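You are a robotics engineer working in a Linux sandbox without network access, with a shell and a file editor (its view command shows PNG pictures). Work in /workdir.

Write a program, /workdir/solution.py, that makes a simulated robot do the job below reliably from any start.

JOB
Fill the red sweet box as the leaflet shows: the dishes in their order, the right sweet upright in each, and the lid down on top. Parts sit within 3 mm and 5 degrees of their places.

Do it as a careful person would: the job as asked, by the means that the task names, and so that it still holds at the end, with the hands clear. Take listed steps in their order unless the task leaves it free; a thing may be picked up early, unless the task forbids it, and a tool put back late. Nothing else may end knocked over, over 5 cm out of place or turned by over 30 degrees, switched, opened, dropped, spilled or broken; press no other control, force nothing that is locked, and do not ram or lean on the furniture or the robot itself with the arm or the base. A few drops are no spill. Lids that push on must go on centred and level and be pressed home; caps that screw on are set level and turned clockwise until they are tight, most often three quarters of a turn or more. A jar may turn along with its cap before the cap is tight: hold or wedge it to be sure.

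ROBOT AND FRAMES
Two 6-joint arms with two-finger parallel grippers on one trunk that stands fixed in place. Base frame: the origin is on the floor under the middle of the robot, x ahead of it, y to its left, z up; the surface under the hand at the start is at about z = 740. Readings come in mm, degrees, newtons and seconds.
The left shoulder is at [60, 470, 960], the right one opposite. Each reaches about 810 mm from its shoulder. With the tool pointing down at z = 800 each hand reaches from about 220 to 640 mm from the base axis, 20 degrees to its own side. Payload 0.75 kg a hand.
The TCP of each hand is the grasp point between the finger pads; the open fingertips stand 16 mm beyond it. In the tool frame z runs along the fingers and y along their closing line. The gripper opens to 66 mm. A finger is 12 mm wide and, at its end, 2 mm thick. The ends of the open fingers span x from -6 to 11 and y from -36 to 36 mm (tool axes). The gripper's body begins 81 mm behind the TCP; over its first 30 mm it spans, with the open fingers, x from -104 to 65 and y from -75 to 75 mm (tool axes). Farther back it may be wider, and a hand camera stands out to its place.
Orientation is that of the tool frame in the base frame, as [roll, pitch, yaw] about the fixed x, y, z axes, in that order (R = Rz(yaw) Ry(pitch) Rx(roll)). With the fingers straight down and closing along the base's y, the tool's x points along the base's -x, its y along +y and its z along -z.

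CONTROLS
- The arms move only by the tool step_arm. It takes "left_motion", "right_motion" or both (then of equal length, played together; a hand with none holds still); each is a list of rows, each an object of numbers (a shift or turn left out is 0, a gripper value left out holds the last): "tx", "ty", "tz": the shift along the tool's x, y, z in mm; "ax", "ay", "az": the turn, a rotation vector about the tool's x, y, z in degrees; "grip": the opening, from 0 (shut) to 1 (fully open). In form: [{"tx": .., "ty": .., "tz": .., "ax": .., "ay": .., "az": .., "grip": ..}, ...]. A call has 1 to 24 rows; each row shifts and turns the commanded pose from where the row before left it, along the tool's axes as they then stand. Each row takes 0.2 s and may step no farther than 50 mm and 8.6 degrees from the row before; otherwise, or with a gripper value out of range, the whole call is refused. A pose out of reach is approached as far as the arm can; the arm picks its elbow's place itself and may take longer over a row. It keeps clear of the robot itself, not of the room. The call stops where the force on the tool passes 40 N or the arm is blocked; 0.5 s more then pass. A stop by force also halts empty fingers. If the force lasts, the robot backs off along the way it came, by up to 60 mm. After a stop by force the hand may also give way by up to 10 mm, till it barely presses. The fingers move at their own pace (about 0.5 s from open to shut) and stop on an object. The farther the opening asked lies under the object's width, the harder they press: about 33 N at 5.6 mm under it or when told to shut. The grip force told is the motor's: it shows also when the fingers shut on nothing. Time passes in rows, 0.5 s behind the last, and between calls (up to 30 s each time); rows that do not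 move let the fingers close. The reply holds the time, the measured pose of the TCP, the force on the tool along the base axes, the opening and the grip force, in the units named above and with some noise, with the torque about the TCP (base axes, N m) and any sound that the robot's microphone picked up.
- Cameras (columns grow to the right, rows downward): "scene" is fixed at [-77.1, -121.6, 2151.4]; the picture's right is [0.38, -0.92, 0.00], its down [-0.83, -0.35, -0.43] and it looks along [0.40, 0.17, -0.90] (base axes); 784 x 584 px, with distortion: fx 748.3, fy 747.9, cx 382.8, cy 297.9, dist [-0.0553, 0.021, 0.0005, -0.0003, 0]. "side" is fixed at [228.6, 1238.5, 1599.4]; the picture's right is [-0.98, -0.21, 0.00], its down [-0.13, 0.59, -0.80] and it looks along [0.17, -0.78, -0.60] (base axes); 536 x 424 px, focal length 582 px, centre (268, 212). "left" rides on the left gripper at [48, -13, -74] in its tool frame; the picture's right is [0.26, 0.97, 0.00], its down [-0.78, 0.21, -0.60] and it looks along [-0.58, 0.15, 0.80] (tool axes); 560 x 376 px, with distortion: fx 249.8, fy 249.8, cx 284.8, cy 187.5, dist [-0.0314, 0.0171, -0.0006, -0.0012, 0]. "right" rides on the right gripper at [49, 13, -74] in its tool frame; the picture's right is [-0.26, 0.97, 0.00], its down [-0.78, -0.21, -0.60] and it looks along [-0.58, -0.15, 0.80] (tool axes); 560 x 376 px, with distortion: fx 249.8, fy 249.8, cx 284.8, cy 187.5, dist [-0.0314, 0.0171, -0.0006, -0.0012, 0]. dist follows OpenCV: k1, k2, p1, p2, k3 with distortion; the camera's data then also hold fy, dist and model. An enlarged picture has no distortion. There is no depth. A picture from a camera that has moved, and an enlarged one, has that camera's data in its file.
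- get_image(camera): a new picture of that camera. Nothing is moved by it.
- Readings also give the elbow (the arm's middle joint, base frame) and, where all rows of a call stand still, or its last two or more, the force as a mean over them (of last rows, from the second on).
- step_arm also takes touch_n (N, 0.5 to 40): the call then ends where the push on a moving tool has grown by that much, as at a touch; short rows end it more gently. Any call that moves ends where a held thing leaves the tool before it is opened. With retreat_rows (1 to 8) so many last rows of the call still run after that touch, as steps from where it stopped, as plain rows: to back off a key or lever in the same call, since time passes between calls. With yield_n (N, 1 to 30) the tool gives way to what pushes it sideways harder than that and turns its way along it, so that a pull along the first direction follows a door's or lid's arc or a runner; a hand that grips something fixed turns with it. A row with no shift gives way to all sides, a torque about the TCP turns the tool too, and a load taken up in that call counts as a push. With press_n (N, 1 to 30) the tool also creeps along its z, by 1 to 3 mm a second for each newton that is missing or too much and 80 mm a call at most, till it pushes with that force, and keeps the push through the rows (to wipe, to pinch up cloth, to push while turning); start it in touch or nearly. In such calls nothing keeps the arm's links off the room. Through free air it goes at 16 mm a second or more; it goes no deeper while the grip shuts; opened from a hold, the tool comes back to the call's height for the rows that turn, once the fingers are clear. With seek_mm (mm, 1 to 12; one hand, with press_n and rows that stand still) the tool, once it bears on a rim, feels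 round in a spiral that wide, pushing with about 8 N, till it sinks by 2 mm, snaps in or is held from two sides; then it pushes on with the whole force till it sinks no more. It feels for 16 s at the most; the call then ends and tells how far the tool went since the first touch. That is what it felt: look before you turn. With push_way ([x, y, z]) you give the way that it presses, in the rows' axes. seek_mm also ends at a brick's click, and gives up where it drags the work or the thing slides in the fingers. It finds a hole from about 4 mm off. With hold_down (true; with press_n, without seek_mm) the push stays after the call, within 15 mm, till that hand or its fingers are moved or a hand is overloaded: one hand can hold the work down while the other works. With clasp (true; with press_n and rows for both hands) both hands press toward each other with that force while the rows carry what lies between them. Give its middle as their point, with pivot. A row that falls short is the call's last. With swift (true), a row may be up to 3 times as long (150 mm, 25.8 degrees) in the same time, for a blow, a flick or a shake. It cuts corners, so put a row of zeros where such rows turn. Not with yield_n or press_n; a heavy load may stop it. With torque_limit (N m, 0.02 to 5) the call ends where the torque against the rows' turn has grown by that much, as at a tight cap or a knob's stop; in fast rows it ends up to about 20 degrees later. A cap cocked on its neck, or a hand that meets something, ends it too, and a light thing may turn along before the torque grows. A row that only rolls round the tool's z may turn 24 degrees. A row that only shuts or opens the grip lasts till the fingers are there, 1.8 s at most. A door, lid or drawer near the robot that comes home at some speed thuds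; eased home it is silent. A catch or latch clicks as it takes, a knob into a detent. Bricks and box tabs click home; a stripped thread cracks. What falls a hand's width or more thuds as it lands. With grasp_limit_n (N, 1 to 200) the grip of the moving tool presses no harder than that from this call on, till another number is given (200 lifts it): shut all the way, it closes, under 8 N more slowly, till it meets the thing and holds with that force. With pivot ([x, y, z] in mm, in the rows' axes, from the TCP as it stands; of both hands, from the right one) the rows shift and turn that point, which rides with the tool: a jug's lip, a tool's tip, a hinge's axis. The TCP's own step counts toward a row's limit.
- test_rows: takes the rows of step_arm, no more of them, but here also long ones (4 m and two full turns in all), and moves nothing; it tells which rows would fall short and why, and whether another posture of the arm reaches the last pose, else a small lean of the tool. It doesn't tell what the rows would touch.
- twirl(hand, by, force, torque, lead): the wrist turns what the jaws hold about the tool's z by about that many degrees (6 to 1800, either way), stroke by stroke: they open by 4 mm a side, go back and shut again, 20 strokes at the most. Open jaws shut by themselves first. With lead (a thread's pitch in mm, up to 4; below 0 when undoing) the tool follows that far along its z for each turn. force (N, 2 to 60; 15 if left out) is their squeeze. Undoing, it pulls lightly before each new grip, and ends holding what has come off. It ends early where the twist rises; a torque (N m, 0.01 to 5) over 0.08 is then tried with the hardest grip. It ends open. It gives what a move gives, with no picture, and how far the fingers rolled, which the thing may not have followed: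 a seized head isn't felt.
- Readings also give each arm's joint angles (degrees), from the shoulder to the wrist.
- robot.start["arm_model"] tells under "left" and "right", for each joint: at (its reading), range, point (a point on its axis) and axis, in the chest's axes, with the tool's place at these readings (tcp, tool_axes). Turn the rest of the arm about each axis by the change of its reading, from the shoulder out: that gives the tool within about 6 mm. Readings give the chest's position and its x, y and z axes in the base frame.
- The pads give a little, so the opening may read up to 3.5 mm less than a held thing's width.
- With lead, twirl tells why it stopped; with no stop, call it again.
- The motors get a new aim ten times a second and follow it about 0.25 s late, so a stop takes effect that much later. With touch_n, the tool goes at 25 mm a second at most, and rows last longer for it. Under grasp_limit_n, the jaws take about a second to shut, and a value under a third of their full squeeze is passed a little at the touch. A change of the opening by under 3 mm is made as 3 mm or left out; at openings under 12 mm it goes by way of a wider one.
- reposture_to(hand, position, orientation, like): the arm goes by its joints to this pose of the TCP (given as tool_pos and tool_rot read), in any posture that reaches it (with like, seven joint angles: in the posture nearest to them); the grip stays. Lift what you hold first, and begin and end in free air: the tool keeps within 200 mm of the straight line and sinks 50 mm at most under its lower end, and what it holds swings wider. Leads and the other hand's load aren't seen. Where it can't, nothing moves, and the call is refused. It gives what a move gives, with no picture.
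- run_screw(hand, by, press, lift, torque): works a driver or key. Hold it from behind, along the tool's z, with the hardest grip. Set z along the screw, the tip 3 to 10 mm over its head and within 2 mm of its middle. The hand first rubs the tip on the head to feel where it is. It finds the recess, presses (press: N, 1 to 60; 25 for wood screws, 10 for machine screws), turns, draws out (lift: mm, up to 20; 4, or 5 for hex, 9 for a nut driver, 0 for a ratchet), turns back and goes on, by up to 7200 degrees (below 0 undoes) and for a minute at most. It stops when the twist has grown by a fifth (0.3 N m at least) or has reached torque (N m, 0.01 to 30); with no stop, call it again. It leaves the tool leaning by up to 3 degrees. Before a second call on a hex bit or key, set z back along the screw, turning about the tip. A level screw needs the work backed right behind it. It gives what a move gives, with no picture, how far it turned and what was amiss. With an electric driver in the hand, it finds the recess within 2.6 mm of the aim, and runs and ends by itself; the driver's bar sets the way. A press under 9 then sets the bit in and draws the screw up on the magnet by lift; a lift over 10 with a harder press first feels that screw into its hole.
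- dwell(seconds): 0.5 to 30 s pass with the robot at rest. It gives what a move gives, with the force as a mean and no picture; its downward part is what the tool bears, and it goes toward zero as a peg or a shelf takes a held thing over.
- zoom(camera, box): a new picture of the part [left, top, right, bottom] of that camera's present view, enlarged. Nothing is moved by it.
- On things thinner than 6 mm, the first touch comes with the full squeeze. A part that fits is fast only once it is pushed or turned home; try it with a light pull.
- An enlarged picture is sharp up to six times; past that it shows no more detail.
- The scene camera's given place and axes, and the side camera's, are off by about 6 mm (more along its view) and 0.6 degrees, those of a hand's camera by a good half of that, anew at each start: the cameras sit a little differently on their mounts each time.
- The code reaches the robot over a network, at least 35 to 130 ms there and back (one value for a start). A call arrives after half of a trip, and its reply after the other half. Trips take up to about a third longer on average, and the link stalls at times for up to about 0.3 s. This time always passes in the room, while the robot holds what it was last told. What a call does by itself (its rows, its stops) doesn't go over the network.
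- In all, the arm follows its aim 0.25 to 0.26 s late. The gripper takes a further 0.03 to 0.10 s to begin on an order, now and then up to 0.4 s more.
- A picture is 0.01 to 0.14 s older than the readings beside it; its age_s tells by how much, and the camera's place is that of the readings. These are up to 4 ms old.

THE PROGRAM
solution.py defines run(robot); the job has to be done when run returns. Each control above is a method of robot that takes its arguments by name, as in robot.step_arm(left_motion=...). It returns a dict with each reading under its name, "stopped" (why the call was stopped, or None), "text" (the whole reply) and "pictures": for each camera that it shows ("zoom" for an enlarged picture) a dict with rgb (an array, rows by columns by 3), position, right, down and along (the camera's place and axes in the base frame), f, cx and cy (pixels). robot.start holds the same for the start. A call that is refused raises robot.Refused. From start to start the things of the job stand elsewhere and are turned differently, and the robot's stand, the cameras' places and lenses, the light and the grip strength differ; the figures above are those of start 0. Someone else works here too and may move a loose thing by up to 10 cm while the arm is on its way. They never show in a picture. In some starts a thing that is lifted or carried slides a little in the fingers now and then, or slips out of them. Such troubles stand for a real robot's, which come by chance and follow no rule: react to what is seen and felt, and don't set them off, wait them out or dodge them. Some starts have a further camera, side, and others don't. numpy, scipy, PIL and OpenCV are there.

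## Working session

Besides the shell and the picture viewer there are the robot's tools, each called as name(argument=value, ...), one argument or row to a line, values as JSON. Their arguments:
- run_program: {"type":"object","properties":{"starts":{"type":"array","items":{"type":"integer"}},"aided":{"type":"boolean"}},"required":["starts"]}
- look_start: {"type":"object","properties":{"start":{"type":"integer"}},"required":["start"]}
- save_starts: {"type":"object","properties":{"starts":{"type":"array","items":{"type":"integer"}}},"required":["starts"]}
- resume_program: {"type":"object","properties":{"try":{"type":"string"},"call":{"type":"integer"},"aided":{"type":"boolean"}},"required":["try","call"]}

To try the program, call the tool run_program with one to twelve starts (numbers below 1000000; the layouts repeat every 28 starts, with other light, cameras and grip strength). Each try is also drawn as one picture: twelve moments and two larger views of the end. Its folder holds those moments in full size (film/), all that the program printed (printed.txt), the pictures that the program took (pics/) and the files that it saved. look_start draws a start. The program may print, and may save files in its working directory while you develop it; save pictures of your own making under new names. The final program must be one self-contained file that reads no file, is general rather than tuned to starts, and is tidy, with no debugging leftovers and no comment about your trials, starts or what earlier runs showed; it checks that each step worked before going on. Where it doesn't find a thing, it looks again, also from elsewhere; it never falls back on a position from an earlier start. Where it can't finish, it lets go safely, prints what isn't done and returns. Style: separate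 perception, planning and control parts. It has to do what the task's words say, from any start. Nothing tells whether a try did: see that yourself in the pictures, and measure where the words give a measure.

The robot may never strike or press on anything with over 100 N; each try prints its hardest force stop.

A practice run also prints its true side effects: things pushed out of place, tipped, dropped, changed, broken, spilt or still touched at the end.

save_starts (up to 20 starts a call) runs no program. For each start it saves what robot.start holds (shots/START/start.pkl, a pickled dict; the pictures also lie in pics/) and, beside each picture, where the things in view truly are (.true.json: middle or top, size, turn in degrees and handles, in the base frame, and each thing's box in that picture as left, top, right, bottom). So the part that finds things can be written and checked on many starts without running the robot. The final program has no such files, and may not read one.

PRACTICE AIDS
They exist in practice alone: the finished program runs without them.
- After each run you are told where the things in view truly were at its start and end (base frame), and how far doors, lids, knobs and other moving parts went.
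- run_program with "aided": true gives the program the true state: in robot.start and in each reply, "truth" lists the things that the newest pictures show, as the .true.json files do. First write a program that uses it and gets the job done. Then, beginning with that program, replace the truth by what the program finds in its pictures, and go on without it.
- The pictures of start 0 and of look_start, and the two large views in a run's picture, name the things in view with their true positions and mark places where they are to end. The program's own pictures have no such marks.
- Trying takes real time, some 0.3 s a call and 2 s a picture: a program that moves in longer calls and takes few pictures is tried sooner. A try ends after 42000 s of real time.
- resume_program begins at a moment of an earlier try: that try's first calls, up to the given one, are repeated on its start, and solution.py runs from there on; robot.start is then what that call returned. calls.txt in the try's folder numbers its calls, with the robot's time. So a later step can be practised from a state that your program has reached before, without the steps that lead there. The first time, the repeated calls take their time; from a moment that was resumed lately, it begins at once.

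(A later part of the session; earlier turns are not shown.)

```bash
cd /workdir; cat src/g*.py
```

```text
# ======================================================================================
# Planning: grips, stances, stopovers and paths
# ======================================================================================

DOWNWARD = about(1, 180)
Handling = collections.namedtuple("Handling", "width approach release force drops hover tolerance")
Move = collections.namedtuple("Move", "cost name hand grip goal skew", defaults=[0.0])
Goal = collections.namedtuple("Goal", "parent local")  # a pose in the box's frame, or the base's
NO_MOVE = Move(np.inf, None, None, None, None)
DETOUR = 3.5        # the cost of handling a thing once more
EASY_REACH = 510.0  # the box's distance from a shoulder at which that arm reaches all its slots
LID_REACH = 670.0   # the lid's distance from a shoulder at which its knob is easy to grip
STRAIN = 2.0        # how far a joint may pass its usual range where nothing else reaches
WORTHWHILE_SLIDE = 60.0
SOFT_GRIP, FULL_GRIP = 3.0, 200.0
BODY_CORNERS = np.array([(x, side * y, z - back)  # of the gripper, at a grip and on its way there
                         for x, y, z in ((-104, 25, -92), (-30, 75, -76), (30, 75, -76), (65, 25, -67))
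                         for side in (-1, 1) for back in (0, 30, 60)], float)


def handling(name):
    """The gripped width, the openings before and after, the squeeze, the heights from which
    the thing may be let go, and how high over that and how finely it is lined up."""
    if name in SWEETS:
        width = SHAPES[name].width
        return Handling(width, width + 14, width + 4, SOFT_GRIP, (2.0, 4.0, 6.0, 8.0, 10.0, 13.0), 0.0, 0.7)
    if name == "lid":
        return Handling(2 * KNOB_RADIUS, 44.0, 36.0, FULL_GRIP, (-1.5,), 12.5, 0.7)
    return Handling(4.2 if name == "box" else DISH_WALL, 20.0, 13.0, FULL_GRIP, (0.5,), 14.0, 1.2)


def grip_at(point, angle, tilt, depth):
    """The tool pose that has this point between the pads, that far behind the fingertips.
    The tool leans in the plane of the given heading, with its camera on the upper side."""
    rotation = about(2, angle) @ DOWNWARD @ about(1, tilt)
    return pose(point - rotation @ (3.2, 0, 16 - depth), rotation)


def tilt_cost(tilt):
    return (tilt / (30 if tilt > 0 else 14)) ** 2


def tightness(room):
    return np.where(room > -1.5, 4 * np.exp(-room.clip(-1.5) / 1.3), np.inf)


def skewed(grip, angle):
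    """A grip turned about the upright through its pinch. As the fingers shut, the thing turns along."""
    pinch = apply(grip, PINCH)
    return pose(pinch, about(2, angle)) @ pose(-pinch) @ grip


def wall_grips(outline, thickness, height, walls):
    """Pinches of these walls. The thing's weight twists it least where the wall is nearest to it."""
    corners = outline.corners(thickness / 2, height)
    sums = cv2.moments(corners[:, :2].astype(np.float32))
    weight = np.array([sums["m10"], sums["m01"], 0]) / sums["m00"]
    for wall in walls:
        a, b = corners[wall], corners[(wall + 1) % len(corners)]
        along = unit(b - a)
        angle = np.degrees(np.arctan2(along[1], along[0]))
        for lever, flip, tilt in itertools.product((-32, -21, -10, -5, 0, 5, 10, 21, 32), (0, 180),
                                                   (-50, -40, -30, -22, -12, 0, 12, 21, 28, 34, 40, 45)):
            run = (weight - a) @ along + lever
            if 12 < run < norm(b - a) - 12:
                point = a + along * run + UP * 4 * abs(np.sin(np.radians(tilt)))
                cost = tilt_cost(tilt) + (lever / 16) ** 2
                for rise in (0, 4) if abs(tilt) > 30 else (0,):
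                    yield grip_at(point + UP * rise, angle + flip, tilt, 0), cost + rise


@functools.cache
def grips(name):
    """Tool poses in the thing's frame, each with a cost; its symmetric copies are left out."""
    shape = SHAPES[name]
    if name in SWEETS:
        height, depth = (0.0, 5.0) if name in BALLS else (2.0, 1.5)
        rises = 0, 3, shape.shoulder - 2.3 - height + depth
        leans = [(tilt, 0) for tilt in (-10, 0, 10, 20, 28, 35, 41, 46, -40, -50)] + [(42, 5), (46, 5)]
        return [(grip_at(np.r_[short, 0, height + rise], 0, tilt, depth), tilt_cost(tilt) + 0.7 * rise + short)
                for tilt, short in leans for rise in rises]
    if name == "lid":
        return [(grip_at(UP * KNOB_MIDDLE, angle, tilt, 7.5), tilt_cost(tilt))
                for angle in range(0, 60, 10) for tilt in (0, 15, 28, 38, 46, 52)]
    if name == "box":
        return list(wall_grips(shape.outline, 4.2, 10.5, (0,)))
    return list(wall_grips(shape.outline, DISH_WALL, 14.0, (0, 1, 3) if name in FANS else (0,)))


@functools.cache
def copies(name):
    """The turns about its own axis that leave a thing the same."""
    angles = np.arange(0, 360, SHAPES[name].symmetry or 7.5)
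    return np.array([pose(rotation=about(2, angle)) for angle in angles])


@functools.cache
def gripper_points(opening):
    """Points on the gripper in the tool frame, and the room that each needs."""
    sections = np.array(Fingers.HULL)
    fingers = []
    for z in (16, 13, 10, 7, 4, 1, -2, -6, -10, -16, -24, -34, -50):
        x0, x1, y0, y1 = (np.interp(z, sections[:, 4], column) for column in sections.T[:4])
        fingers += [(x, side * (opening / 2 + y), z) for side in (-1, 1)
                    for x in (x0, (x0 + x1) / 2, x1) for y in (y0, y1)]
    body = [*itertools.product((-104, -80, -55), (-25, 0, 25), [-92]),
            *itertools.product((-30, 0, 30), (-75, -50, -25, 25, 50, 75), [-76]),
            *itertools.product((45, 65), (-25, 0, 25), [-67])]
    return np.array(fingers + body, float), np.repeat((0.0, 6.0), (len(fingers), len(body)))


def room_within(dish, tools, opening):
    """How far within a dish's rim the fingers pass, at these tool poses in its frame."""
    roots, tips = (apply(tools, [(x, side * (opening / 2 + y), z) for x in (x0, x1) for side in (-1, 1)])
                   for x0, x1, _, y, z in Fingers.HULL)
    at_rim = tips + (roots - tips) * (dish.top - tips[..., 2:]) / (roots - tips)[..., 2:].clip(1)
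    return -dish.outline.distance(at_rim).max(1) - DISH_WALL


class Planner:
    def __init__(self, world):
        self.world = world
        self.ignored = ()  # things to plan as if they were out of the way
        self.mishaps = []  # tool poses at which something went wrong

    def posture_costs(self, hand, tools):
        joints = self.world.joints_for(hand, tools)
        spare = np.minimum(joints - JOINT_LOW, JOINT_HIGH - joints)
        costs = np.where(spare > 0, 1.5 * np.exp(-np.abs(spare) / 8), 7 - 3 * spare).sum(1)
        costs += 3 * np.exp(-beyond_robot(apply(tools, BODY_CORNERS)).min(1).clip(0) / 12)
        for tool in self.mishaps:
            costs += 1.5 * np.exp(-np.square((tools - tool) / (0.6, 0.6, 0.6, 30)).sum((1, 2)))
        return np.where(spare.min(1) < -STRAIN, np.inf, costs), joints

    def room(self, name, place, tools, opening):
        """The room left round the gripper at each tool pose, with the thing at this place."""
        points, needed = gripper_points(round(opening))
        points = apply(tools, points)
        obstacles = self.world.obstacles(name, *self.ignored)
        free = (self.world.clearance(points, obstacles) - needed).min(1)
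        if name not in SWEETS:
            return np.minimum(free, (SHAPES[name].distance(apply(inverse(place), points)) - needed).min(1))
        for dish in set(obstacles) & set(DISHES):
            if self.world.beyond_outline(dish, place[:3, 3]) < -10:
                free = np.minimum(free, room_within(SHAPES[dish], inverse(self.world.place(dish)) @ tools, opening))
        return free

    def stance_costs(self, hand, name, place, held, opening, drops=(0.0,)):
        """For each symmetric copy of a grip on the thing at this place: the cost, the joints,
        and the height above the place that the gripper has to keep."""
        tools = place @ copies(name) @ held
        costs, joints = self.posture_costs(hand, tools)
        tight = np.full((len(drops), len(tools)), np.inf)
        usable = np.flatnonzero(np.isfinite(costs))
        for row, drop in zip(tight, drops if len(usable) else ()):
            room = self.room(name, shifted(place, UP * drop), shifted(tools[usable], UP * drop), opening)
            row[usable] = tightness(room) + (drop / 6) ** 2
        return costs + tight.min(0), joints, np.array(drops)[tight.argmin(0)]

    def approach_opening(self, name):
        tight = self.world.parents[name] == "box"
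        return handling(name).release + 1 if tight else handling(name).approach

    def pick_costs(self, hand, name, place, grip):
        return self.stance_costs(hand, name, place, grip, self.approach_opening(name))[:2]

    def place_costs(self, hand, name, goal, grip):
        how = handling(name)
        return self.stance_costs(hand, name, self.pose_of(goal), grip, how.release, how.drops)

    def pose_of(self, goal):
        return self.world.place(goal.parent) @ goal.local

    @staticmethod
    def swing_cost(name, one, other):
        """Loosely held things swing in the fingers when the wrist rolls far."""
        return ((one[..., 5] - other[..., 5]) / (250 if name in DISHES else 110)) ** 2

    def direct_move(self, name, place, goal):
        """The best way for one hand to bring the thing from this place to the goal."""
        best = NO_MOVE
        for hand, (grip, cost) in itertools.product(HANDS, sorted(grips(name), key=lambda g: g[1])):
            if cost >= best.cost or max(self.span(hand, place), self.span(hand, self.pose_of(goal))) > 800:
                continue
            placing, there, _ = self.place_costs(hand, name, goal, grip)
            if cost + placing.min() >= best.cost:
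                continue
            far_dish = name in DISHES and self.span(hand, place) > 640 and self.world.parents[name] is None
            for skew in (0, -10, 10, -20, 20) if far_dish else (0,):
                picking, here = self.pick_costs(hand, name, place, skewed(grip, skew))
                total = cost + picking + (placing + self.swing_cost(name, here[:, None], there)).min(1)
                total += np.abs(here[:, 5] - self.world.joints(hand)[5]) / 1500 + abs(skew) / 10
                if total.min() < best.cost:
                    best = Move(total.min(), name, hand, copies(name)[total.argmin()] @ skewed(grip, skew), goal, skew)
        return best

    @staticmethod
    def span(hand, place):
        return norm((place[:3, 3] - SHOULDER[hand])[:2])

    def free_spots(self, name, hands, shunned=()):
        """Spots for setting the thing down, away from the shunned ones; first those that suit
        these hands. Only the lid may lie across the board's edge."""
        world, radius = self.world, SHAPES[name].radius
        spots = table_spots(6).reshape(-1, 3)
        free = np.min([world.beyond_outline(other, spots) for other in world.obstacles(name, "board")]
                      + [norm(spots - spot, axis=1) - 110 for spot in shunned] + [beyond_robot(spots)], axis=0)
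        past_board = world.beyond_outline("board", spots)
        level = (past_board > radius + 6) | ((past_board < -18) & (name in SWEETS))
        usable = free > radius + 12 if name == "lid" else level & (free > radius + 30)
        usable &= world.beyond_table(spots) < -45
        spans = np.array([norm((spots - SHOULDER[hand])[:, :2], axis=1) for hand in hands])
        costs = np.abs(spans - 480).max(0) + 40 * ~level
        spots = spots[usable][np.argsort(costs[usable])]
        while len(spots):
            yield spots[0]
            spots = spots[norm(spots - spots[0], axis=1) > 50]

    def stopovers(self, name, hands, count, shunned=()):
        spots = itertools.islice(self.free_spots(name, hands, shunned), count)
        for spot, yaw in itertools.product(spots, range(0, 360, 45) if name in FANS else (0,)):
            yield Goal(*self.world.resting(name, SHAPES[name].standing(*spot[:2], yaw)))

    def nearer_hand(self, name):
        return HANDS[int(self.world.whereabouts(name)[1, 3] < 0)]

    def remoteness(self, name):
        return self.span(self.nearer_hand(name), self.world.place(name))

    def next_move(self, name, goal):
        """The first move of the best route to the goal, which may lead over a stopover on the
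        table. The cost is that of the whole route."""
        place = self.world.place(name)
        best = self.direct_move(name, place, goal)
        least = DETOUR + self.direct_move(name, place, Goal(None, place)).cost / 2
        for stopover in itertools.chain(self.stopovers(name, HANDS, 4),
                                        self.stopovers(name, [self.nearer_hand(name)], 1)):
            if least >= best.cost:
                break
            second = self.direct_move(name, stopover.local, goal)
            if second.cost + least < best.cost:
                first = self.direct_move(name, place, stopover)
                if first.cost + second.cost + DETOUR < best.cost:
                    best = first._replace(cost=first.cost + second.cost + DETOUR)
        return best

    def clearing_move(self, name, goal, cost):
        """A move that takes a neighbour out of the way, if that makes the route cheaper."""
        world, best = self.world, NO_MOVE._replace(cost=cost)
        for other in world.children(None):
            if other in STEPS and other != name and world.beyond_outline(other, world.place(name)[:3, 3]) < 130:
                self.ignored = (other,)
                after = self.next_move(name, goal).cost + DETOUR
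                self.ignored = ()
                if after < best.cost:
                    move = self.move_away(other, [world.place(name)[:3, 3]])
                    best = min(best, move._replace(cost=move.cost + after), key=lambda m: m.cost)
        return best

    def unblocking_move(self):
        """A move that clears the way for drawing the box nearer."""
        world, best = self.world, NO_MOVE
        for other in world.children(None):
            shift, gain = self.box_shift(other) if other in STEPS else (None, 0)
            if gain > WORTHWHILE_SLIDE:
                move = self.move_away(other, world.place("box")[:3, 3] + np.outer((0.5, 1), shift))
                best = min(best, move._replace(cost=move.cost + 2 * DETOUR - gain / 100), key=lambda m: m.cost)
        return best

    def move_away(self, name, shunned):
        goals = self.stopovers(name, [self.nearer_hand(name)], 2, shunned)
        return min((self.direct_move(name, self.world.place(name), goal) for goal in goals),
                   key=lambda move: move.cost, default=NO_MOVE)

    def righting_move(self, name):
        """A move that turns a toppled sweet toward upright: the tool leans one way as it picks
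        the sweet up, and the other way as it sets it down."""
        place, shape, best = self.world.place(name), SHAPES[name], NO_MOVE
        lean = np.degrees(np.arctan2(place[1, 2], place[0, 2]))
        for hand in HANDS:
            picks, picking = self.leaning_tools(hand, name, place, (lean, lean + 180), (4, 0, -4))
            for spot in itertools.islice(self.free_spots(name, [hand]), 8):
                places, placing = self.leaning_tools(hand, name, shape.standing(*spot[:2]), range(0, 360, 15))
                goals = places[None] @ (np.linalg.inv(picks) @ place)[:, None]
                total = picking[:, None] + placing + np.degrees(np.arccos(goals[..., 2, 2].clip(-1, 1))) / 5
                total += max(self.world.beyond_table(spot) + 130, 0) / 25
                i, j = np.unravel_index(total.argmin(), total.shape)
                if total[i, j] < best.cost and self.world.beyond_outline("board", spot) > 35:
                    goal = Goal(None, shape.lying(spot, goals[i, j, :3, :3]))
                    best = Move(total[i, j], name, hand, inverse(place) @ picks[i], goal)
        return best

    def leaning_tools(self, hand, name, place, angles, depths=(4,)):
        stances = list(itertools.product(angles, range(-40, 46, 5), depths))
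        tools = np.array([grip_at(place[:3, 3], *stance) for stance in stances])
        room = self.room(name, place, tools, self.approach_opening(name))
        costs = [(tilt / 30) ** 2 + depths[0] - depth for _, tilt, depth in stances]
        return tools, self.posture_costs(hand, tools)[0] + costs + tightness(room)

    def clear_shift(self, name, hand, reach, ignored=None):
        """The clear slide that best brings a thing within that reach of a hand, and by how much
        it comes nearer."""
        world, place = self.world, self.world.place(name)
        lengths = np.arange(0, 200, 5.0)
        shifts = np.array([np.outer(lengths, heading(angle)) for angle in range(0, 360, 5)])
        rims = apply(place, SHAPES[name].rim) + shifts[:, :, None]
        free = np.min([world.beyond_outline(other, rims).min(-1) for other in world.children(None)
                       if other not in (name, ignored)] + [-world.beyond_table(rims).max(-1)], axis=0)
        clear = np.logical_and.accumulate(free > np.minimum(9, free[:, :1] - 0.5), axis=1)
        excess = np.maximum(norm((place[:3, 3] + shifts - SHOULDER[hand])[..., :2], axis=-1) - reach, 0)
        best = np.unravel_index(np.where(clear, excess + 0.2 * lengths, np.inf).argmin(), clear.shape)
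        return shifts[best], excess[0, 0] - excess[best]

    def box_shift(self, ignored=None):
        return self.clear_shift("box", "left", EASY_REACH, ignored)

    def box_handle(self, shift):
        """The wall by which to slide the box: its own, or that of a dish that sits in it."""
        world, best = self.world, NO_MOVE
        handles = ["box"] + [name for name in world.children("box") if name in FANS]
        for name, hand in itertools.product(handles, HANDS):
            for grip, cost in grips(name):
                tools = world.place(name) @ copies(name) @ grip
                lever = (tools[:, :3, 3] - world.place("box")[:3, 3])[:, :2]
                total = cost + (name != "box") + 6 * (1 - unit(lever) @ unit(shift[:2]))
                total += self.posture_costs(hand, shifted(tools, shift))[0]
                if total.min() < best.cost:
                    total += self.pick_costs(hand, name, world.place(name), grip)[0]
                if total.min() < best.cost:
                    best = Move(total.min(), name, hand, copies(name)[total.argmin()] @ grip, None)
        return best

    def landing(self, hand, name, goal, near=None):
        """The goal, turned and raised to suit the way in which the thing is held. A thing that
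        has swung in the fingers may come down aslant, if the hand cannot make up for it."""
        held = self.world.place(name, hand)
        most = 90 if goal.parent is None else 20 if name in SWEETS else 6
        for slant in sorted(range(-most, most + 1, 2), key=abs):
            grip = inverse(pose(PINCH, about(1, slant)) @ pose(-PINCH) @ held)
            costs, joints, drops = self.place_costs(hand, name, goal, grip)
            costs = costs + self.swing_cost(name, joints, self.world.joints(hand))
            if near is not None:
                costs += 20 * np.square(self.pose_of(goal) @ copies(name) @ grip - near)[:, :3, :3].sum((1, 2))
            best = costs.argmin()
            if costs[best] < 25:
                return goal._replace(local=shifted(goal.local @ copies(name)[best] @ grip @ held, UP * drops[best]))
        return None

    def swept_points(self, hand):
        points = [gripper_points(round(self.world.openings[hand]))[0]]
        points += [apply(self.world.place(name, hand), SHAPES[name].rim)
                   for name in self.world.children(hand)]
        return np.vstack(points)

    def path(self, hand, end, margin=22.0):
        """Joints from here to the end, raised and drawn in where things are in the way."""
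        world, start = self.world, self.world.joints(hand)
        shares = np.linspace(0, 1, 2 + int(np.max(np.abs(end - start) / (3, 4, 6, 8, 8, 10))))
        tools = [world.tool_at(hand, start + (end - start) * share) for share in shares]
        heights = np.interp(shares, (0, 1), (tools[0][2, 3], tools[-1][2, 3]))
        bumps = np.minimum(1, 5 * np.minimum(shares, 1 - shares))[:, None]
        sags = np.outer(np.maximum(heights - [tool[2, 3] for tool in tools], 0), UP)
        inward = unit([(SHOULDER[hand] - tool[:3, 3]) * (1, 1, 0) for tool in tools])
        points = np.array([apply(tool, self.swept_points(hand)) for tool in tools])
        best = np.inf, sags
        for lift, pull in itertools.product((0, 25, 55, 90), (0, 50, 110, 180)):
            shifts = sags + bumps * (UP * lift + inward * pull)
            free = world.clearance(points + shifts[:, None], world.obstacles()).min(1)
            cost = lift + pull + 3 * np.square(np.maximum(margin - free, 0)).sum()
            best = min(best, (cost, shifts), key=lambda choice: choice[0])
        path = np.array([world.joints_within_reach(hand, shifted(*pair)) for pair in zip(tools, best[1])])
        straight = start + np.outer(shares, end - start)
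        path = straight + wrap(path - straight)
        return np.vstack([path[1:-1], end])
```

```bash
cd /workdir; cat src/f*.py
```

```text
# ======================================================================================
# Perception: colours, tracking known things and finding missing ones
# ======================================================================================

# Colours as differences from the table's wood: log red/green, log blue/green, log brightness.
HUES = {"pink": (0.38, 0.29), "purple": (0.25, 0.75), "blue": (-0.6, 0.6), "green": (-0.62, -0.32),
        "yellow": (0.05, -0.9), "orange": (0.34, -0.7), "white": (-0.11, 0.2), "lid": (0.8, 0.05),
        "mooncake": (0.34, -0.62), "tea": (-0.38, -0.62), "taro": (0.3, 0.76), "foil": (1.35, 0.2),
        "sesame": (0.23, -0.47), "peach": (0.47, 0.35), "almond": (-0.06, 0.09)}
BODY_HUES = HUES | {"sesame": (0.28, -0.76)}  # between its seeds
BRIGHTNESS = {"mooncake": -0.72, "tea": -0.55, "taro": -0.42, "foil": -1.1,
              "sesame": -0.38, "peach": -0.18, "almond": 0.1}
LEAST_COLOURED = {"lid": 0.08, "peach": 0.04}  # of things that may show little of their colour
CREAM = np.array([-0.06, 0.05])
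GLARE = np.array([-0.13, 0.24])
SPECKLED = 0.15  # the scatter of hues that tells of sesame seeds
OVEREXPOSED = 230

SEARCH_ORDER = (  # names, the turns to try, the step in mm
    (("leaflet",), np.arange(-36, 37, 1.5), 4.0), (("lid",), range(0, 60, 3), 3.0),
    (("box",), range(0, 60, 3), 3.0), (("board",), range(-27, 28), 3.0),
    (FANS, range(0, 360, 5), 2.0), (("white",), range(0, 60, 6), 2.0), (SWEETS, (0,), 1.5))
LARGE_THINGS = ("leaflet", "lid", "box", "board")
GOOD_FIT = 0.34
FIRM_FIT = 0.39
SURE_FIT = 0.5


def tint(log_colours):
    red, green, blue = np.moveaxis(log_colours, -1, 0)
    return np.stack([red - green, blue - green, (red + green + blue) / 3], -1)


def kinship(name, colours):
    """From 0 to 1, how near colours are to a paler or deeper shade of the thing."""
    hues, own = colours[..., :2] - CREAM, BODY_HUES[name] - CREAM
    depth = np.clip(hues @ own / (own @ own), 0.4, 1.5)
    misses = norm(hues - depth[..., None] * own, axis=-1) / (0.07 + 0.12 * depth * norm(own))
    return np.exp(-misses ** 2)


def patches(rows, columns):
    """The work area in slightly overlapping pieces."""
    xs, ys = np.linspace(*WORK_AREA[:2], rows + 1), np.linspace(*WORK_AREA[2:], columns + 1)
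    return [np.r_[x, y] + (-6, 6, -6, 6)
            for y, x in itertools.product(itertools.pairwise(ys), itertools.pairwise(xs))]


class Shot:
    """One picture, read against what is known of the world."""

    def __init__(self, world, camera, view):
        self.world, self.view = world, view
        self.camera = camera + " camera"
        self.hand = camera if camera in HANDS else None
        self.scores = {}

    def seen(self, name):
        return self.scores.get(name, 0) > GOOD_FIT

    def proves(self, name):
        return self.seen(name) and self.is_convincing(name, self.world.place(name, self.camera), self.scores[name])

    def is_convincing(self, name, place, score):
        """Edges alone may mislead, since the box's ribs and the dishes have like outlines."""
        spot = (self.world.place(self.camera) @ place)[:3, 3]
        if self.world.is_taken(name, spot):
            return False
        if self.world.is_last_resort(name, spot):
            return score > GOOD_FIT
        points = apply(place, SHAPES[name].surface)
        points = points[self.view.shows(points)]
        for faces in self.blockers(self.places() | {name: place}).values():
            points = points[~hidden(np.zeros(3), points, faces)]
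        share = kinship(name, self.colours_at(points)).sum() / max(len(points), 10)
        distinct = name in SWEETS or self.hand and self.world.beyond_outline("box", spot) > 0
        return score > (FIRM_FIT if distinct else SURE_FIT) and share > LEAST_COLOURED.get(name, 0.22)

    def places(self):
        """The known things that may be in the picture, in the camera's frame."""
        to_camera = inverse(self.world.place(self.camera))
        places = {name: to_camera @ self.world.place(name) for name in self.world.things}
        return {name: place for name, place in places.items()
                if self.view.shows(apply(place, SHAPES[name].faces.mean(1)), -200).any()}

    def blockers(self, places):
        faces = {name: apply(place, SHAPES[name].faces) for name, place in places.items()}
        if self.hand:
            faces[self.hand] = apply(self.world.place(self.hand, self.camera),
                                     Fingers(self.world.openings[self.hand], 1.8).faces)
        return faces

    def edges(self, name, place, blockers):
        others = [faces for other, faces in blockers.items() if other != name]
        return visible_edges(self.view, SHAPES[name], place, others)

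    def spread(self, name, nudge=0.0):
        """The twists by which a thing may be off its expected place, if it was nudged that much."""
        slopes = self.world.relation(name, self.camera)[1]
        cov = 2 * slopes @ self.world.cov @ slopes.T + np.diag(np.repeat((0.7, 0.4), 3) ** 2)
        if nudge:
            freedom = slopes[:, self.world.spans[name]] @ self.world.freedom(name) * nudge
            cov += freedom @ freedom.T
        return square_root(cov)

    def take_in(self, name, fit, coarseness=1.0, gate=np.inf):
        """Hands a fit to the filter, with the errors that all its edges have in common."""
        place, slopes = self.world.relation(name, self.camera)
        points = apply(fit.place, fit.edges.middles)
        middle, size = points.mean(0), max(norm(points.std(0)), 3.0)
        across = coarseness * np.hypot(0.15, 0.25 * norm(middle) / self.view.f)
        common = np.c_[np.diag(np.repeat((across, np.degrees(across / size)), 3)),
                       np.r_[middle * across / size, 0, 0, 0]]
        basis, rows = np.linalg.qr(fit.slopes)
        common = rows @ np.c_[carry_twist(middle, fit.place[:3, 3]) @ common, fit.rivals]
        misses = rows @ twist_between(place, fit.place) + basis.T @ fit.misses
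        return self.world.update(rows @ slopes, misses, np.eye(6) + common @ common.T, gate)

    def study_fingers(self):
        shape, place = Fingers(self.world.openings[self.hand]), self.world.place(self.hand, self.camera)
        fit = Fit(self.view, visible_edges(self.view, shape, place), place, self.spread(self.hand))
        if fit.score > SURE_FIT:
            self.take_in(self.hand, fit)
        self.scores[self.hand] = fit.score

    def joint_edges(self, anchor, names, blockers):
        """The visible edges of several things, in the frame of one of them."""
        return Edges.joined([self.edges(name, self.world.place(name, self.camera), blockers)
                             .moved(self.world.place(name, anchor)) for name in names])

    def align(self):
        """Finds the camera's place from all things at once, where it is still unsure."""
        places = self.places()
        blockers = self.blockers(places)
        counts = {name: len(self.edges(name, place, blockers)) for name, place in places.items()
                  if self.world.parents[name] not in HANDS}
        if sum(counts.values()) < 40:
            return
        anchor = max(counts, key=counts.get)
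        edges, spread = self.joint_edges(anchor, counts, blockers), self.spread(anchor)
        if pixel_spread(self.view, edges, places[anchor], spread) > 10:
            fit = Fit(self.view, edges, places[anchor], spread)
            if fit.score > GOOD_FIT:
                self.take_in(anchor, fit, coarseness=8.0)

    def track(self, name, blockers, keenly):
        """Finds a thing where it is expected, or else close by."""
        shape, place = SHAPES[name], self.world.place(name, self.camera)
        dishes = [dish for dish in self.world.children(name) if dish in DISHES and self.world.is_firm(dish)]
        edges = self.joint_edges(name, [name] + dishes, blockers)
        if len(edges) < (8 if name in SWEETS else 14):
            return
        if np.median(apply(place, edges.middles)[:, 2]) > (1.6 if self.hand else 3.0) * self.view.f:
            return
        fit = Fit(self.view, edges, place, self.spread(name), shape.roughness)
        if fit.score < SURE_FIT and (keenly or len(edges) > 0.5 * len(shape.edges(inverse(place)[:3, 3]))):
            moved = Fit(self.view, edges, place, self.spread(name, 4), shape.roughness)
            if moved.score > max(fit.score, GOOD_FIT) + 0.1:
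                fit = moved
                self.world.nudge(name, 4)
        self.scores[name] = fit.score
        coarseness = 1.0 if name in DISHES + ("box", "lid") else 2.0
        if self.seen(name) and not self.take_in(name, fit, coarseness, gate=30) and fit.score > SURE_FIT:
            self.world.nudge(name, 1.5)
            if self.hand:
                self.world.loosen(self.hand, DRIFT)
            self.take_in(name, fit, coarseness, gate=60)

    def study(self, *focus, alone=False):
        """Refines the places of the known things, and of the camera with them."""
        if self.hand and not alone:
            self.align()
        places = self.places()
        blockers = self.blockers(places)
        for name in sorted(places, key=lambda n: (n != "box", n in SWEETS, n in ("board", "leaflet"),
                                                  norm(places[n][:3, 3]) / SHAPES[n].radius)):
            if (name in focus or not alone) and self.world.parents[name] in (None, "box", self.hand):
                self.track(name, blockers, name in focus)
        return self

    def axis_merits(self, name, axes):
        """How well a sweet matches the picture with its axis along each of these directions."""
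        blockers, to_camera = self.blockers(self.places()), inverse(self.world.place(self.camera))
        places = [to_camera @ pose(self.world.place(name)[:3, 3], leaning(axis)) for axis in axes]
        merits = self.colour_merits if name in BALLS else self.edge_merits
        return np.array(list(merits(name, places, blockers)))

    def edge_merits(self, name, places, blockers):
        spread = np.diag((1.5, 1.5, 2, 1, 1, 1))
        for place in places:
            edges = self.edges(name, place, blockers)
            score = Fit(self.view, edges, place, spread, Sweet.roughness).score if len(edges) > 8 else 0.4
            yield (score - 0.4) * len(edges)

    def colour_merits(self, name, places, blockers):
        """Compares where the sweet's colour shows, in a plane across the view, with where it should."""
        plane = pose(places[0][:3, 3], leaning(unit(places[0][:3, 3])))
        points = apply(plane, np.mgrid[-50:50, -50:50, 0:1].T.reshape(-1, 3) / 2)
        shown = self.view.shows(points)
        for other, faces in blockers.items():
            if other == self.hand or other in DISHES:
                shown &= ~hidden(np.zeros(3), points, faces)
        hues = self.colours_at(points)[:, :2]
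        own = norm(hues - HUES[name], axis=1) < norm(hues - CREAM, axis=1)
        signs = np.float32([own & shown, ~own & shown]).T.reshape(100, 100, 2)
        for place in places:
            place, shares = inverse(plane) @ place, np.full((84, 84), 0.05, np.float32)
            for skin, share in SHAPES[name].zones[::1 if place[2, 2] < 0 else -1]:
                outline = cv2.convexHull(np.int32((apply(place, skin)[:, :2] * 1.97 + 42) * 16))
                cv2.fillConvexPoly(shares, outline, share, shift=4)
            odds = np.log(np.dstack([shares / 0.05, (1 - shares) / 0.95]))
            yield 0.04 * cv2.matchTemplate(signs, odds, cv2.TM_CCORR).max()

    def colours_at(self, points):
        return tint(np.log(self.view.values_at(self.view.smooth, points))) - self.wood

    def wood(self):
        """The table's colour in this picture, or else in the camera's last one that showed it."""
        self.note_wood()
        return self.world.woods.get(self.camera, self.world.woods["scene camera"])

    def note_wood(self):
        """Notes the table's colour as this camera gives it, if enough of the table shows."""
        spots = table_spots(8).reshape(-1, 3)
        points = apply(inverse(self.world.place(self.camera)), spots)
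        bare = self.view.shows(points) & (self.world.beyond_table(spots) < -8)
        for name in self.world.things:
            bare &= self.world.beyond_outline(name, spots) > 12
        for faces in self.blockers({}).values():
            bare &= self.view.values_at(self.view.rgb, points).max(1) < OVEREXPOSED
            bare[bare] = ~hidden(np.zeros(3), points[bare], faces)
        if bare.sum() > (400 if self.hand else 20):
            colours = tint(np.log(self.view.values_at(self.view.smooth, points[bare])))
            self.world.woods[self.camera] = np.median(colours, axis=0)

    def table_outline(self):
        """An octagon round the large stretches of wood, with one side along its near edge."""
        spots = table_spots(3)
        points = apply(inverse(self.world.place(self.camera)), spots.reshape(-1, 3))
        wooden = (np.abs(self.colours_at(points)) < (0.045, 0.065, 0.25)).all(1) & self.view.shows(points)
        wooden = cv2.morphologyEx(np.uint8(wooden).reshape(spots.shape[:2]), cv2.MORPH_OPEN, np.ones((5, 5)))
        _, labels, stats, _ = cv2.connectedComponentsWithStats(wooden)
        areas = np.r_[0, stats[1:, cv2.CC_STAT_AREA]]
        spots = spots[areas[labels] > 0.15 * areas.max()]
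        angles = min(np.arange(150, 210, 0.5), key=lambda a: ((spots - spots.mean(0)) @ heading(a)).max())
        angles += np.arange(0, 360, 45)
        return Outline(angles, [(spots @ heading(angle)).max() for angle in angles])

    def colour_map(self, name):
        return cv2.GaussianBlur(kinship(name, tint(self.view.log) - self.wood), (0, 0), 1.5)

    def grazing_planes(self, name, guess):
        """Planes through the camera that graze the patch of a thing's colour near a guess."""
        view, camera = self.view, self.world.place(self.camera)
        middle = apply(inverse(camera), guess[:3, 3])
        patch = patch_near(self.colour_map(name) > 0.3, view.pixels(middle), 80 * view.f / norm(middle))
        if len(patch) < 200:
            return []
        ways = np.array([heading(angle) for angle in range(0, 360, 15)])
        rays = np.c_[(patch - view.centre) / view.f, np.ones(len(patch))]
        rays = rays[(rays @ ways.T).argmax(0)]
        beside = (rays + ways * 0.01) * middle[2]
        clear = view.shows(beside) & ~hidden(np.zeros(3), beside, self.blockers({})[self.hand])
        normals = unit(np.cross(np.cross(UP, ways), rays))[clear] @ camera[:3, :3].T
        return list(np.c_[normals, normals @ camera[:3, 3]])

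    def hunt(self, name, guess):
        """Looks far round a guess for a thing that may lean a little, and notes it there if that
        matches better than the place that it had."""
        world, shape, camera = self.world, SHAPES[name], self.world.place(self.camera)
        turns = np.array((12, 12, 16)) * (name not in SWEETS) * min(1, 80 / shape.radius)
        spread = both_axes(camera[:3, :3].T) * np.r_[22, 22, 9, turns]
        colours = self.colour_map(name)
        best = GOOD_FIT + 0.3, None
        for seed in range(8):
            fit, share = self.fit_by_colour(name, inverse(camera) @ guess, spread, colours, seed)
            if fit and fit.score > max(GOOD_FIT, self.scores.get(name, 0) + 0.08) and fit.score + share > best[0]:
                if apply(camera @ fit.place, shape.surface)[:, 2].min() > TABLE_Z - 7:
                    best = fit.score + share, camera @ fit.place
        if best[1] is not None:
            world.perch(name, best[1], np.r_[3, 3, 5, turns / 4])
        return best[1] is not None

    def fit_by_colour(self, name, place, spread, colours, seed):
        """One try at finding a thing: its fit, and the share of it that has its colour."""
        shape, fingers = SHAPES[name], self.blockers({})
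        for scope in (1.0, 0.25, 0.0):
            edges, points = self.edges(name, place, fingers), shape.surface
            for faces in (apply(place, shape.faces), *fingers.values()):
                points = points[~hidden(np.zeros(3), apply(place, points), faces)]
            if min(len(edges), len(points)) < 14:
                return None, 0.0
            if scope:
                place = search_place(self.view, edges, place, spread * scope, (points, colours), seed)
        fit = Fit(self.view, edges, place, spread / 8, shape.roughness)
        return fit, self.view.values_at(colours, apply(fit.place, points)).mean()

    def likeness(self, names, place):
        """For each of these names, from 0 to 1, how well the colours at this place suit it."""
        shape = SHAPES[names[0]]
        patch = circle(10).corners(z=4) if names[0] in SWEETS else shape.outline.corners(3, shape.top)
        colours = tint(self.view.colours_within(apply(place, patch))) - self.wood
        if len(colours) < 20:
            return [0.0] * len(names)
        if names[0] in SWEETS:
            known = np.array([(*HUES[name], BRIGHTNESS[name]) for name in SWEETS])
            slack = (0.04, 0.06, 0.2) + 0.15 * np.abs(known)
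            likeness = dict(zip(SWEETS, 1 / (1 + (((colours.mean(0) - known) / slack) ** 2).sum(1) / 6)))
            likeness["peach"] += 0.35 * likeness["almond"]  # its underside is as pale
            likeness["mooncake" if colours[:, 1].std() > SPECKLED else "sesame"] *= 0.65
            return [likeness[name] for name in names]
        hues = colours[:, :2]
        glare = np.clip(hues @ GLARE / (GLARE @ GLARE), 0, 1)
        vivid = norm(hues - np.outer(glare, GLARE), axis=1) > 0.15
        if names[0] in FANS:
            sheen = 0.7 * GLARE
            votes = ((hues[vivid] - sheen) @ unit([HUES[name] - sheen for name in FANS]).T).argmax(1)
            return [np.sum(votes == FANS.index(name)) / max(len(votes), 0.15 * len(hues))
                    for name in names]
        if names[0] == "white":
            return [min(1.0, 1.3 * np.mean(~vivid & (glare > 0.2)))]
        if names[0] == "board":
            around = norm(self.colours_at(apply(place, shape.rim * (1.5, 1.05, 1)))[:, :2], axis=1)
            return [(np.mean(~vivid & (glare > 0.2) & (colours[:, 2] > 0.13)) * np.mean(around < 0.09)) ** 1.5]
        return [1.0]

    def is_vacant(self, name, place):
        """Whether a missing thing could lie here, with the known things where they are."""
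        world, spot = self.world, place[:3, 3]
        if world.beyond_table(spot) > 30 and name not in world.elusive or world.is_mirage(name, spot):
            return False
        holders = ("board", "box") + DISHES * (name in SWEETS) + SWEETS * (name not in SWEETS)
        return all(world.beyond_outline(other, spot) > 8 for other in world.obstacles(*holders))

    def sightings(self, names, yaws, step, area):
        """Looks for things of one kind in an area: gives merit, name and fit of each match."""
        camera = self.world.place(self.camera)
        blockers = self.blockers(self.places())
        spread = both_axes(camera[:3, :3].T) * (step, step, 2, 0.5, 0.5, 2)
        spots = sweep_table(self.view, camera, SHAPES[names[0]], list(yaws), step, area)
        spots = (spot for spot in spots if any(self.is_vacant(name, spot) for name in names))
        for spot in itertools.islice(spots, 40 if "board" in names else 12):
            for name, likeness in zip(names, self.likeness(names, inverse(camera) @ spot)):
                parent, place = self.world.resting(name, spot)
                place = inverse(camera) @ place
                edges = self.edges(name, place, blockers) if likeness > 0.3 else ()
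                if len(edges) >= (10 if name in SWEETS else 30):
                    fit = Fit(self.view, edges, place, spread, SHAPES[name].roughness)
                    wary = parent and name in STEPS
                    if self.is_convincing(name, fit.place, fit.score) if wary else fit.score > GOOD_FIT:
                        yield fit.score * likeness, name, fit


class Eyes:
    def __init__(self, robot, world):
        self.robot, self.world = robot, world
        self.lenses = {}
        for camera in ("scene",) + HANDS:
            view = View(robot.get_image(camera=camera)["pictures"][camera])
            self.lenses[camera] = view
            if camera in HANDS:
                mount = inverse(told_tool_pose(robot.start, camera)) @ view.told_pose
                world.put(camera + " camera", camera, mount, (5, 4, 7, 0.4, 0.4, 0.4))
            else:
                world.put("scene camera", None, view.told_pose, (7, 7, 14, 0.6, 0.6, 0.6))

    def shoot(self, camera, points=None):
        """A picture, enlarged round these points (base frame) if any are given."""
        if points is not None:
            lens = self.lenses[camera]
            pixels = lens.pixels(apply(inverse(self.world.place(camera + " camera")), points))
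            low, high = np.clip((pixels.min(0), pixels.max(0)), 0, lens.size)
            size = lens.size * max(*((high - low) / lens.size), 1 / 6)
            if size[0] < 0.9 * lens.size[0]:
                low = np.clip((low + high - size) / 2, 0, lens.size - size)
                reply = self.robot.zoom(camera=camera, box=[int(v) for v in (*low, *(low + size))])
                return Shot(self.world, camera, View(reply["pictures"]["zoom"]))
        return Shot(self.world, camera, View(self.robot.get_image(camera=camera)["pictures"][camera]))

    def look(self, camera, *focus):
        return self.shoot(camera).study(*focus)

    def look_closely(self, camera, name, margin=15.0):
        """Studies a picture that is enlarged round the thing."""
        shape = SHAPES[name]
        corners = np.vstack([shape.outline.corners(-margin, z) for z in (-shape.waist, shape.top)])
        return self.shoot(camera, apply(self.world.place(name), corners)).study(name)

    def look_at_fingers(self, hand):
        self.shoot(hand).study_fingers()
        tips = list(itertools.product((-14, 16), (-46, 46), (-10, 20)))
        self.shoot(hand, apply(self.world.place(hand), tips)).study_fingers()

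    def discover(self, wanted, shots):
        """Adds those of the wanted things that show in the shots, each given with its area."""
        for group, yaws, step in SEARCH_ORDER:
            names = [name for name in group if name in wanted and name not in self.world.things]
            if not names:
                continue
            found = [(*sighting, shot) for shot, area in shots
                     for sighting in shot.sightings(names, yaws, step, area)]
            for _, name, fit, shot in sorted(found, key=lambda sighting: -sighting[0]):
                place = self.world.place(shot.camera) @ fit.place
                if name not in self.world.things and shot.is_vacant(name, place):
                    self.world.settle(name, place, 25.0)
                    if name in SWEETS:
                        shot.take_in(name, fit, coarseness=6.0)
                    if not shot.study(name, alone=True).seen(name):
                        self.world.forget(name)
                    elif name in STEPS and (name in self.world.elusive or not shot.proves(name)):
                        self.world.doubted.add(name)

    def review(self, wanted, shots):
        """Drops those of the wanted things that have gone, and looks for all that are missing."""
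        for shot, _ in shots:
            shot.study()
        for name in wanted:
            scores = [shot.scores[name] for shot, _ in shots if name in shot.scores]
            if scores and max(scores) < GOOD_FIT and name in self.world.children(None):
                self.world.forget(name)
        self.discover(wanted, shots)

    def all_in_place(self):
        """Whether the scene camera shows all that stands on the table where it was."""
        shot = self.look("scene")
        doubtful = [name for name in self.world.children(None) if name == "box" or not shot.seen(name)]
        return all(self.look_closely("scene", name, 50).scores.get(name, 1) > GOOD_FIT for name in doubtful)

    def survey(self, wanted):
        """Goes over the table with the scene camera: as a whole, then enlarged piece by piece."""
        whole = self.shoot("scene")
        if not self.world.things:
            self.world.table = whole.table_outline()
        self.review([name for name in wanted if name in LARGE_THINGS], [(whole, WORK_AREA)])
        tiles = []
        for x0, x1, y0, y1 in patches(3, 5):
            corners = itertools.product((x0 - 50, x1 + 50), (y0 - 50, y1 + 50), [TABLE_Z + 15])
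            tiles.append((self.shoot("scene", list(corners)), (x0, x1, y0, y1)))
        self.review([name for name in wanted if name not in LARGE_THINGS], tiles)
```

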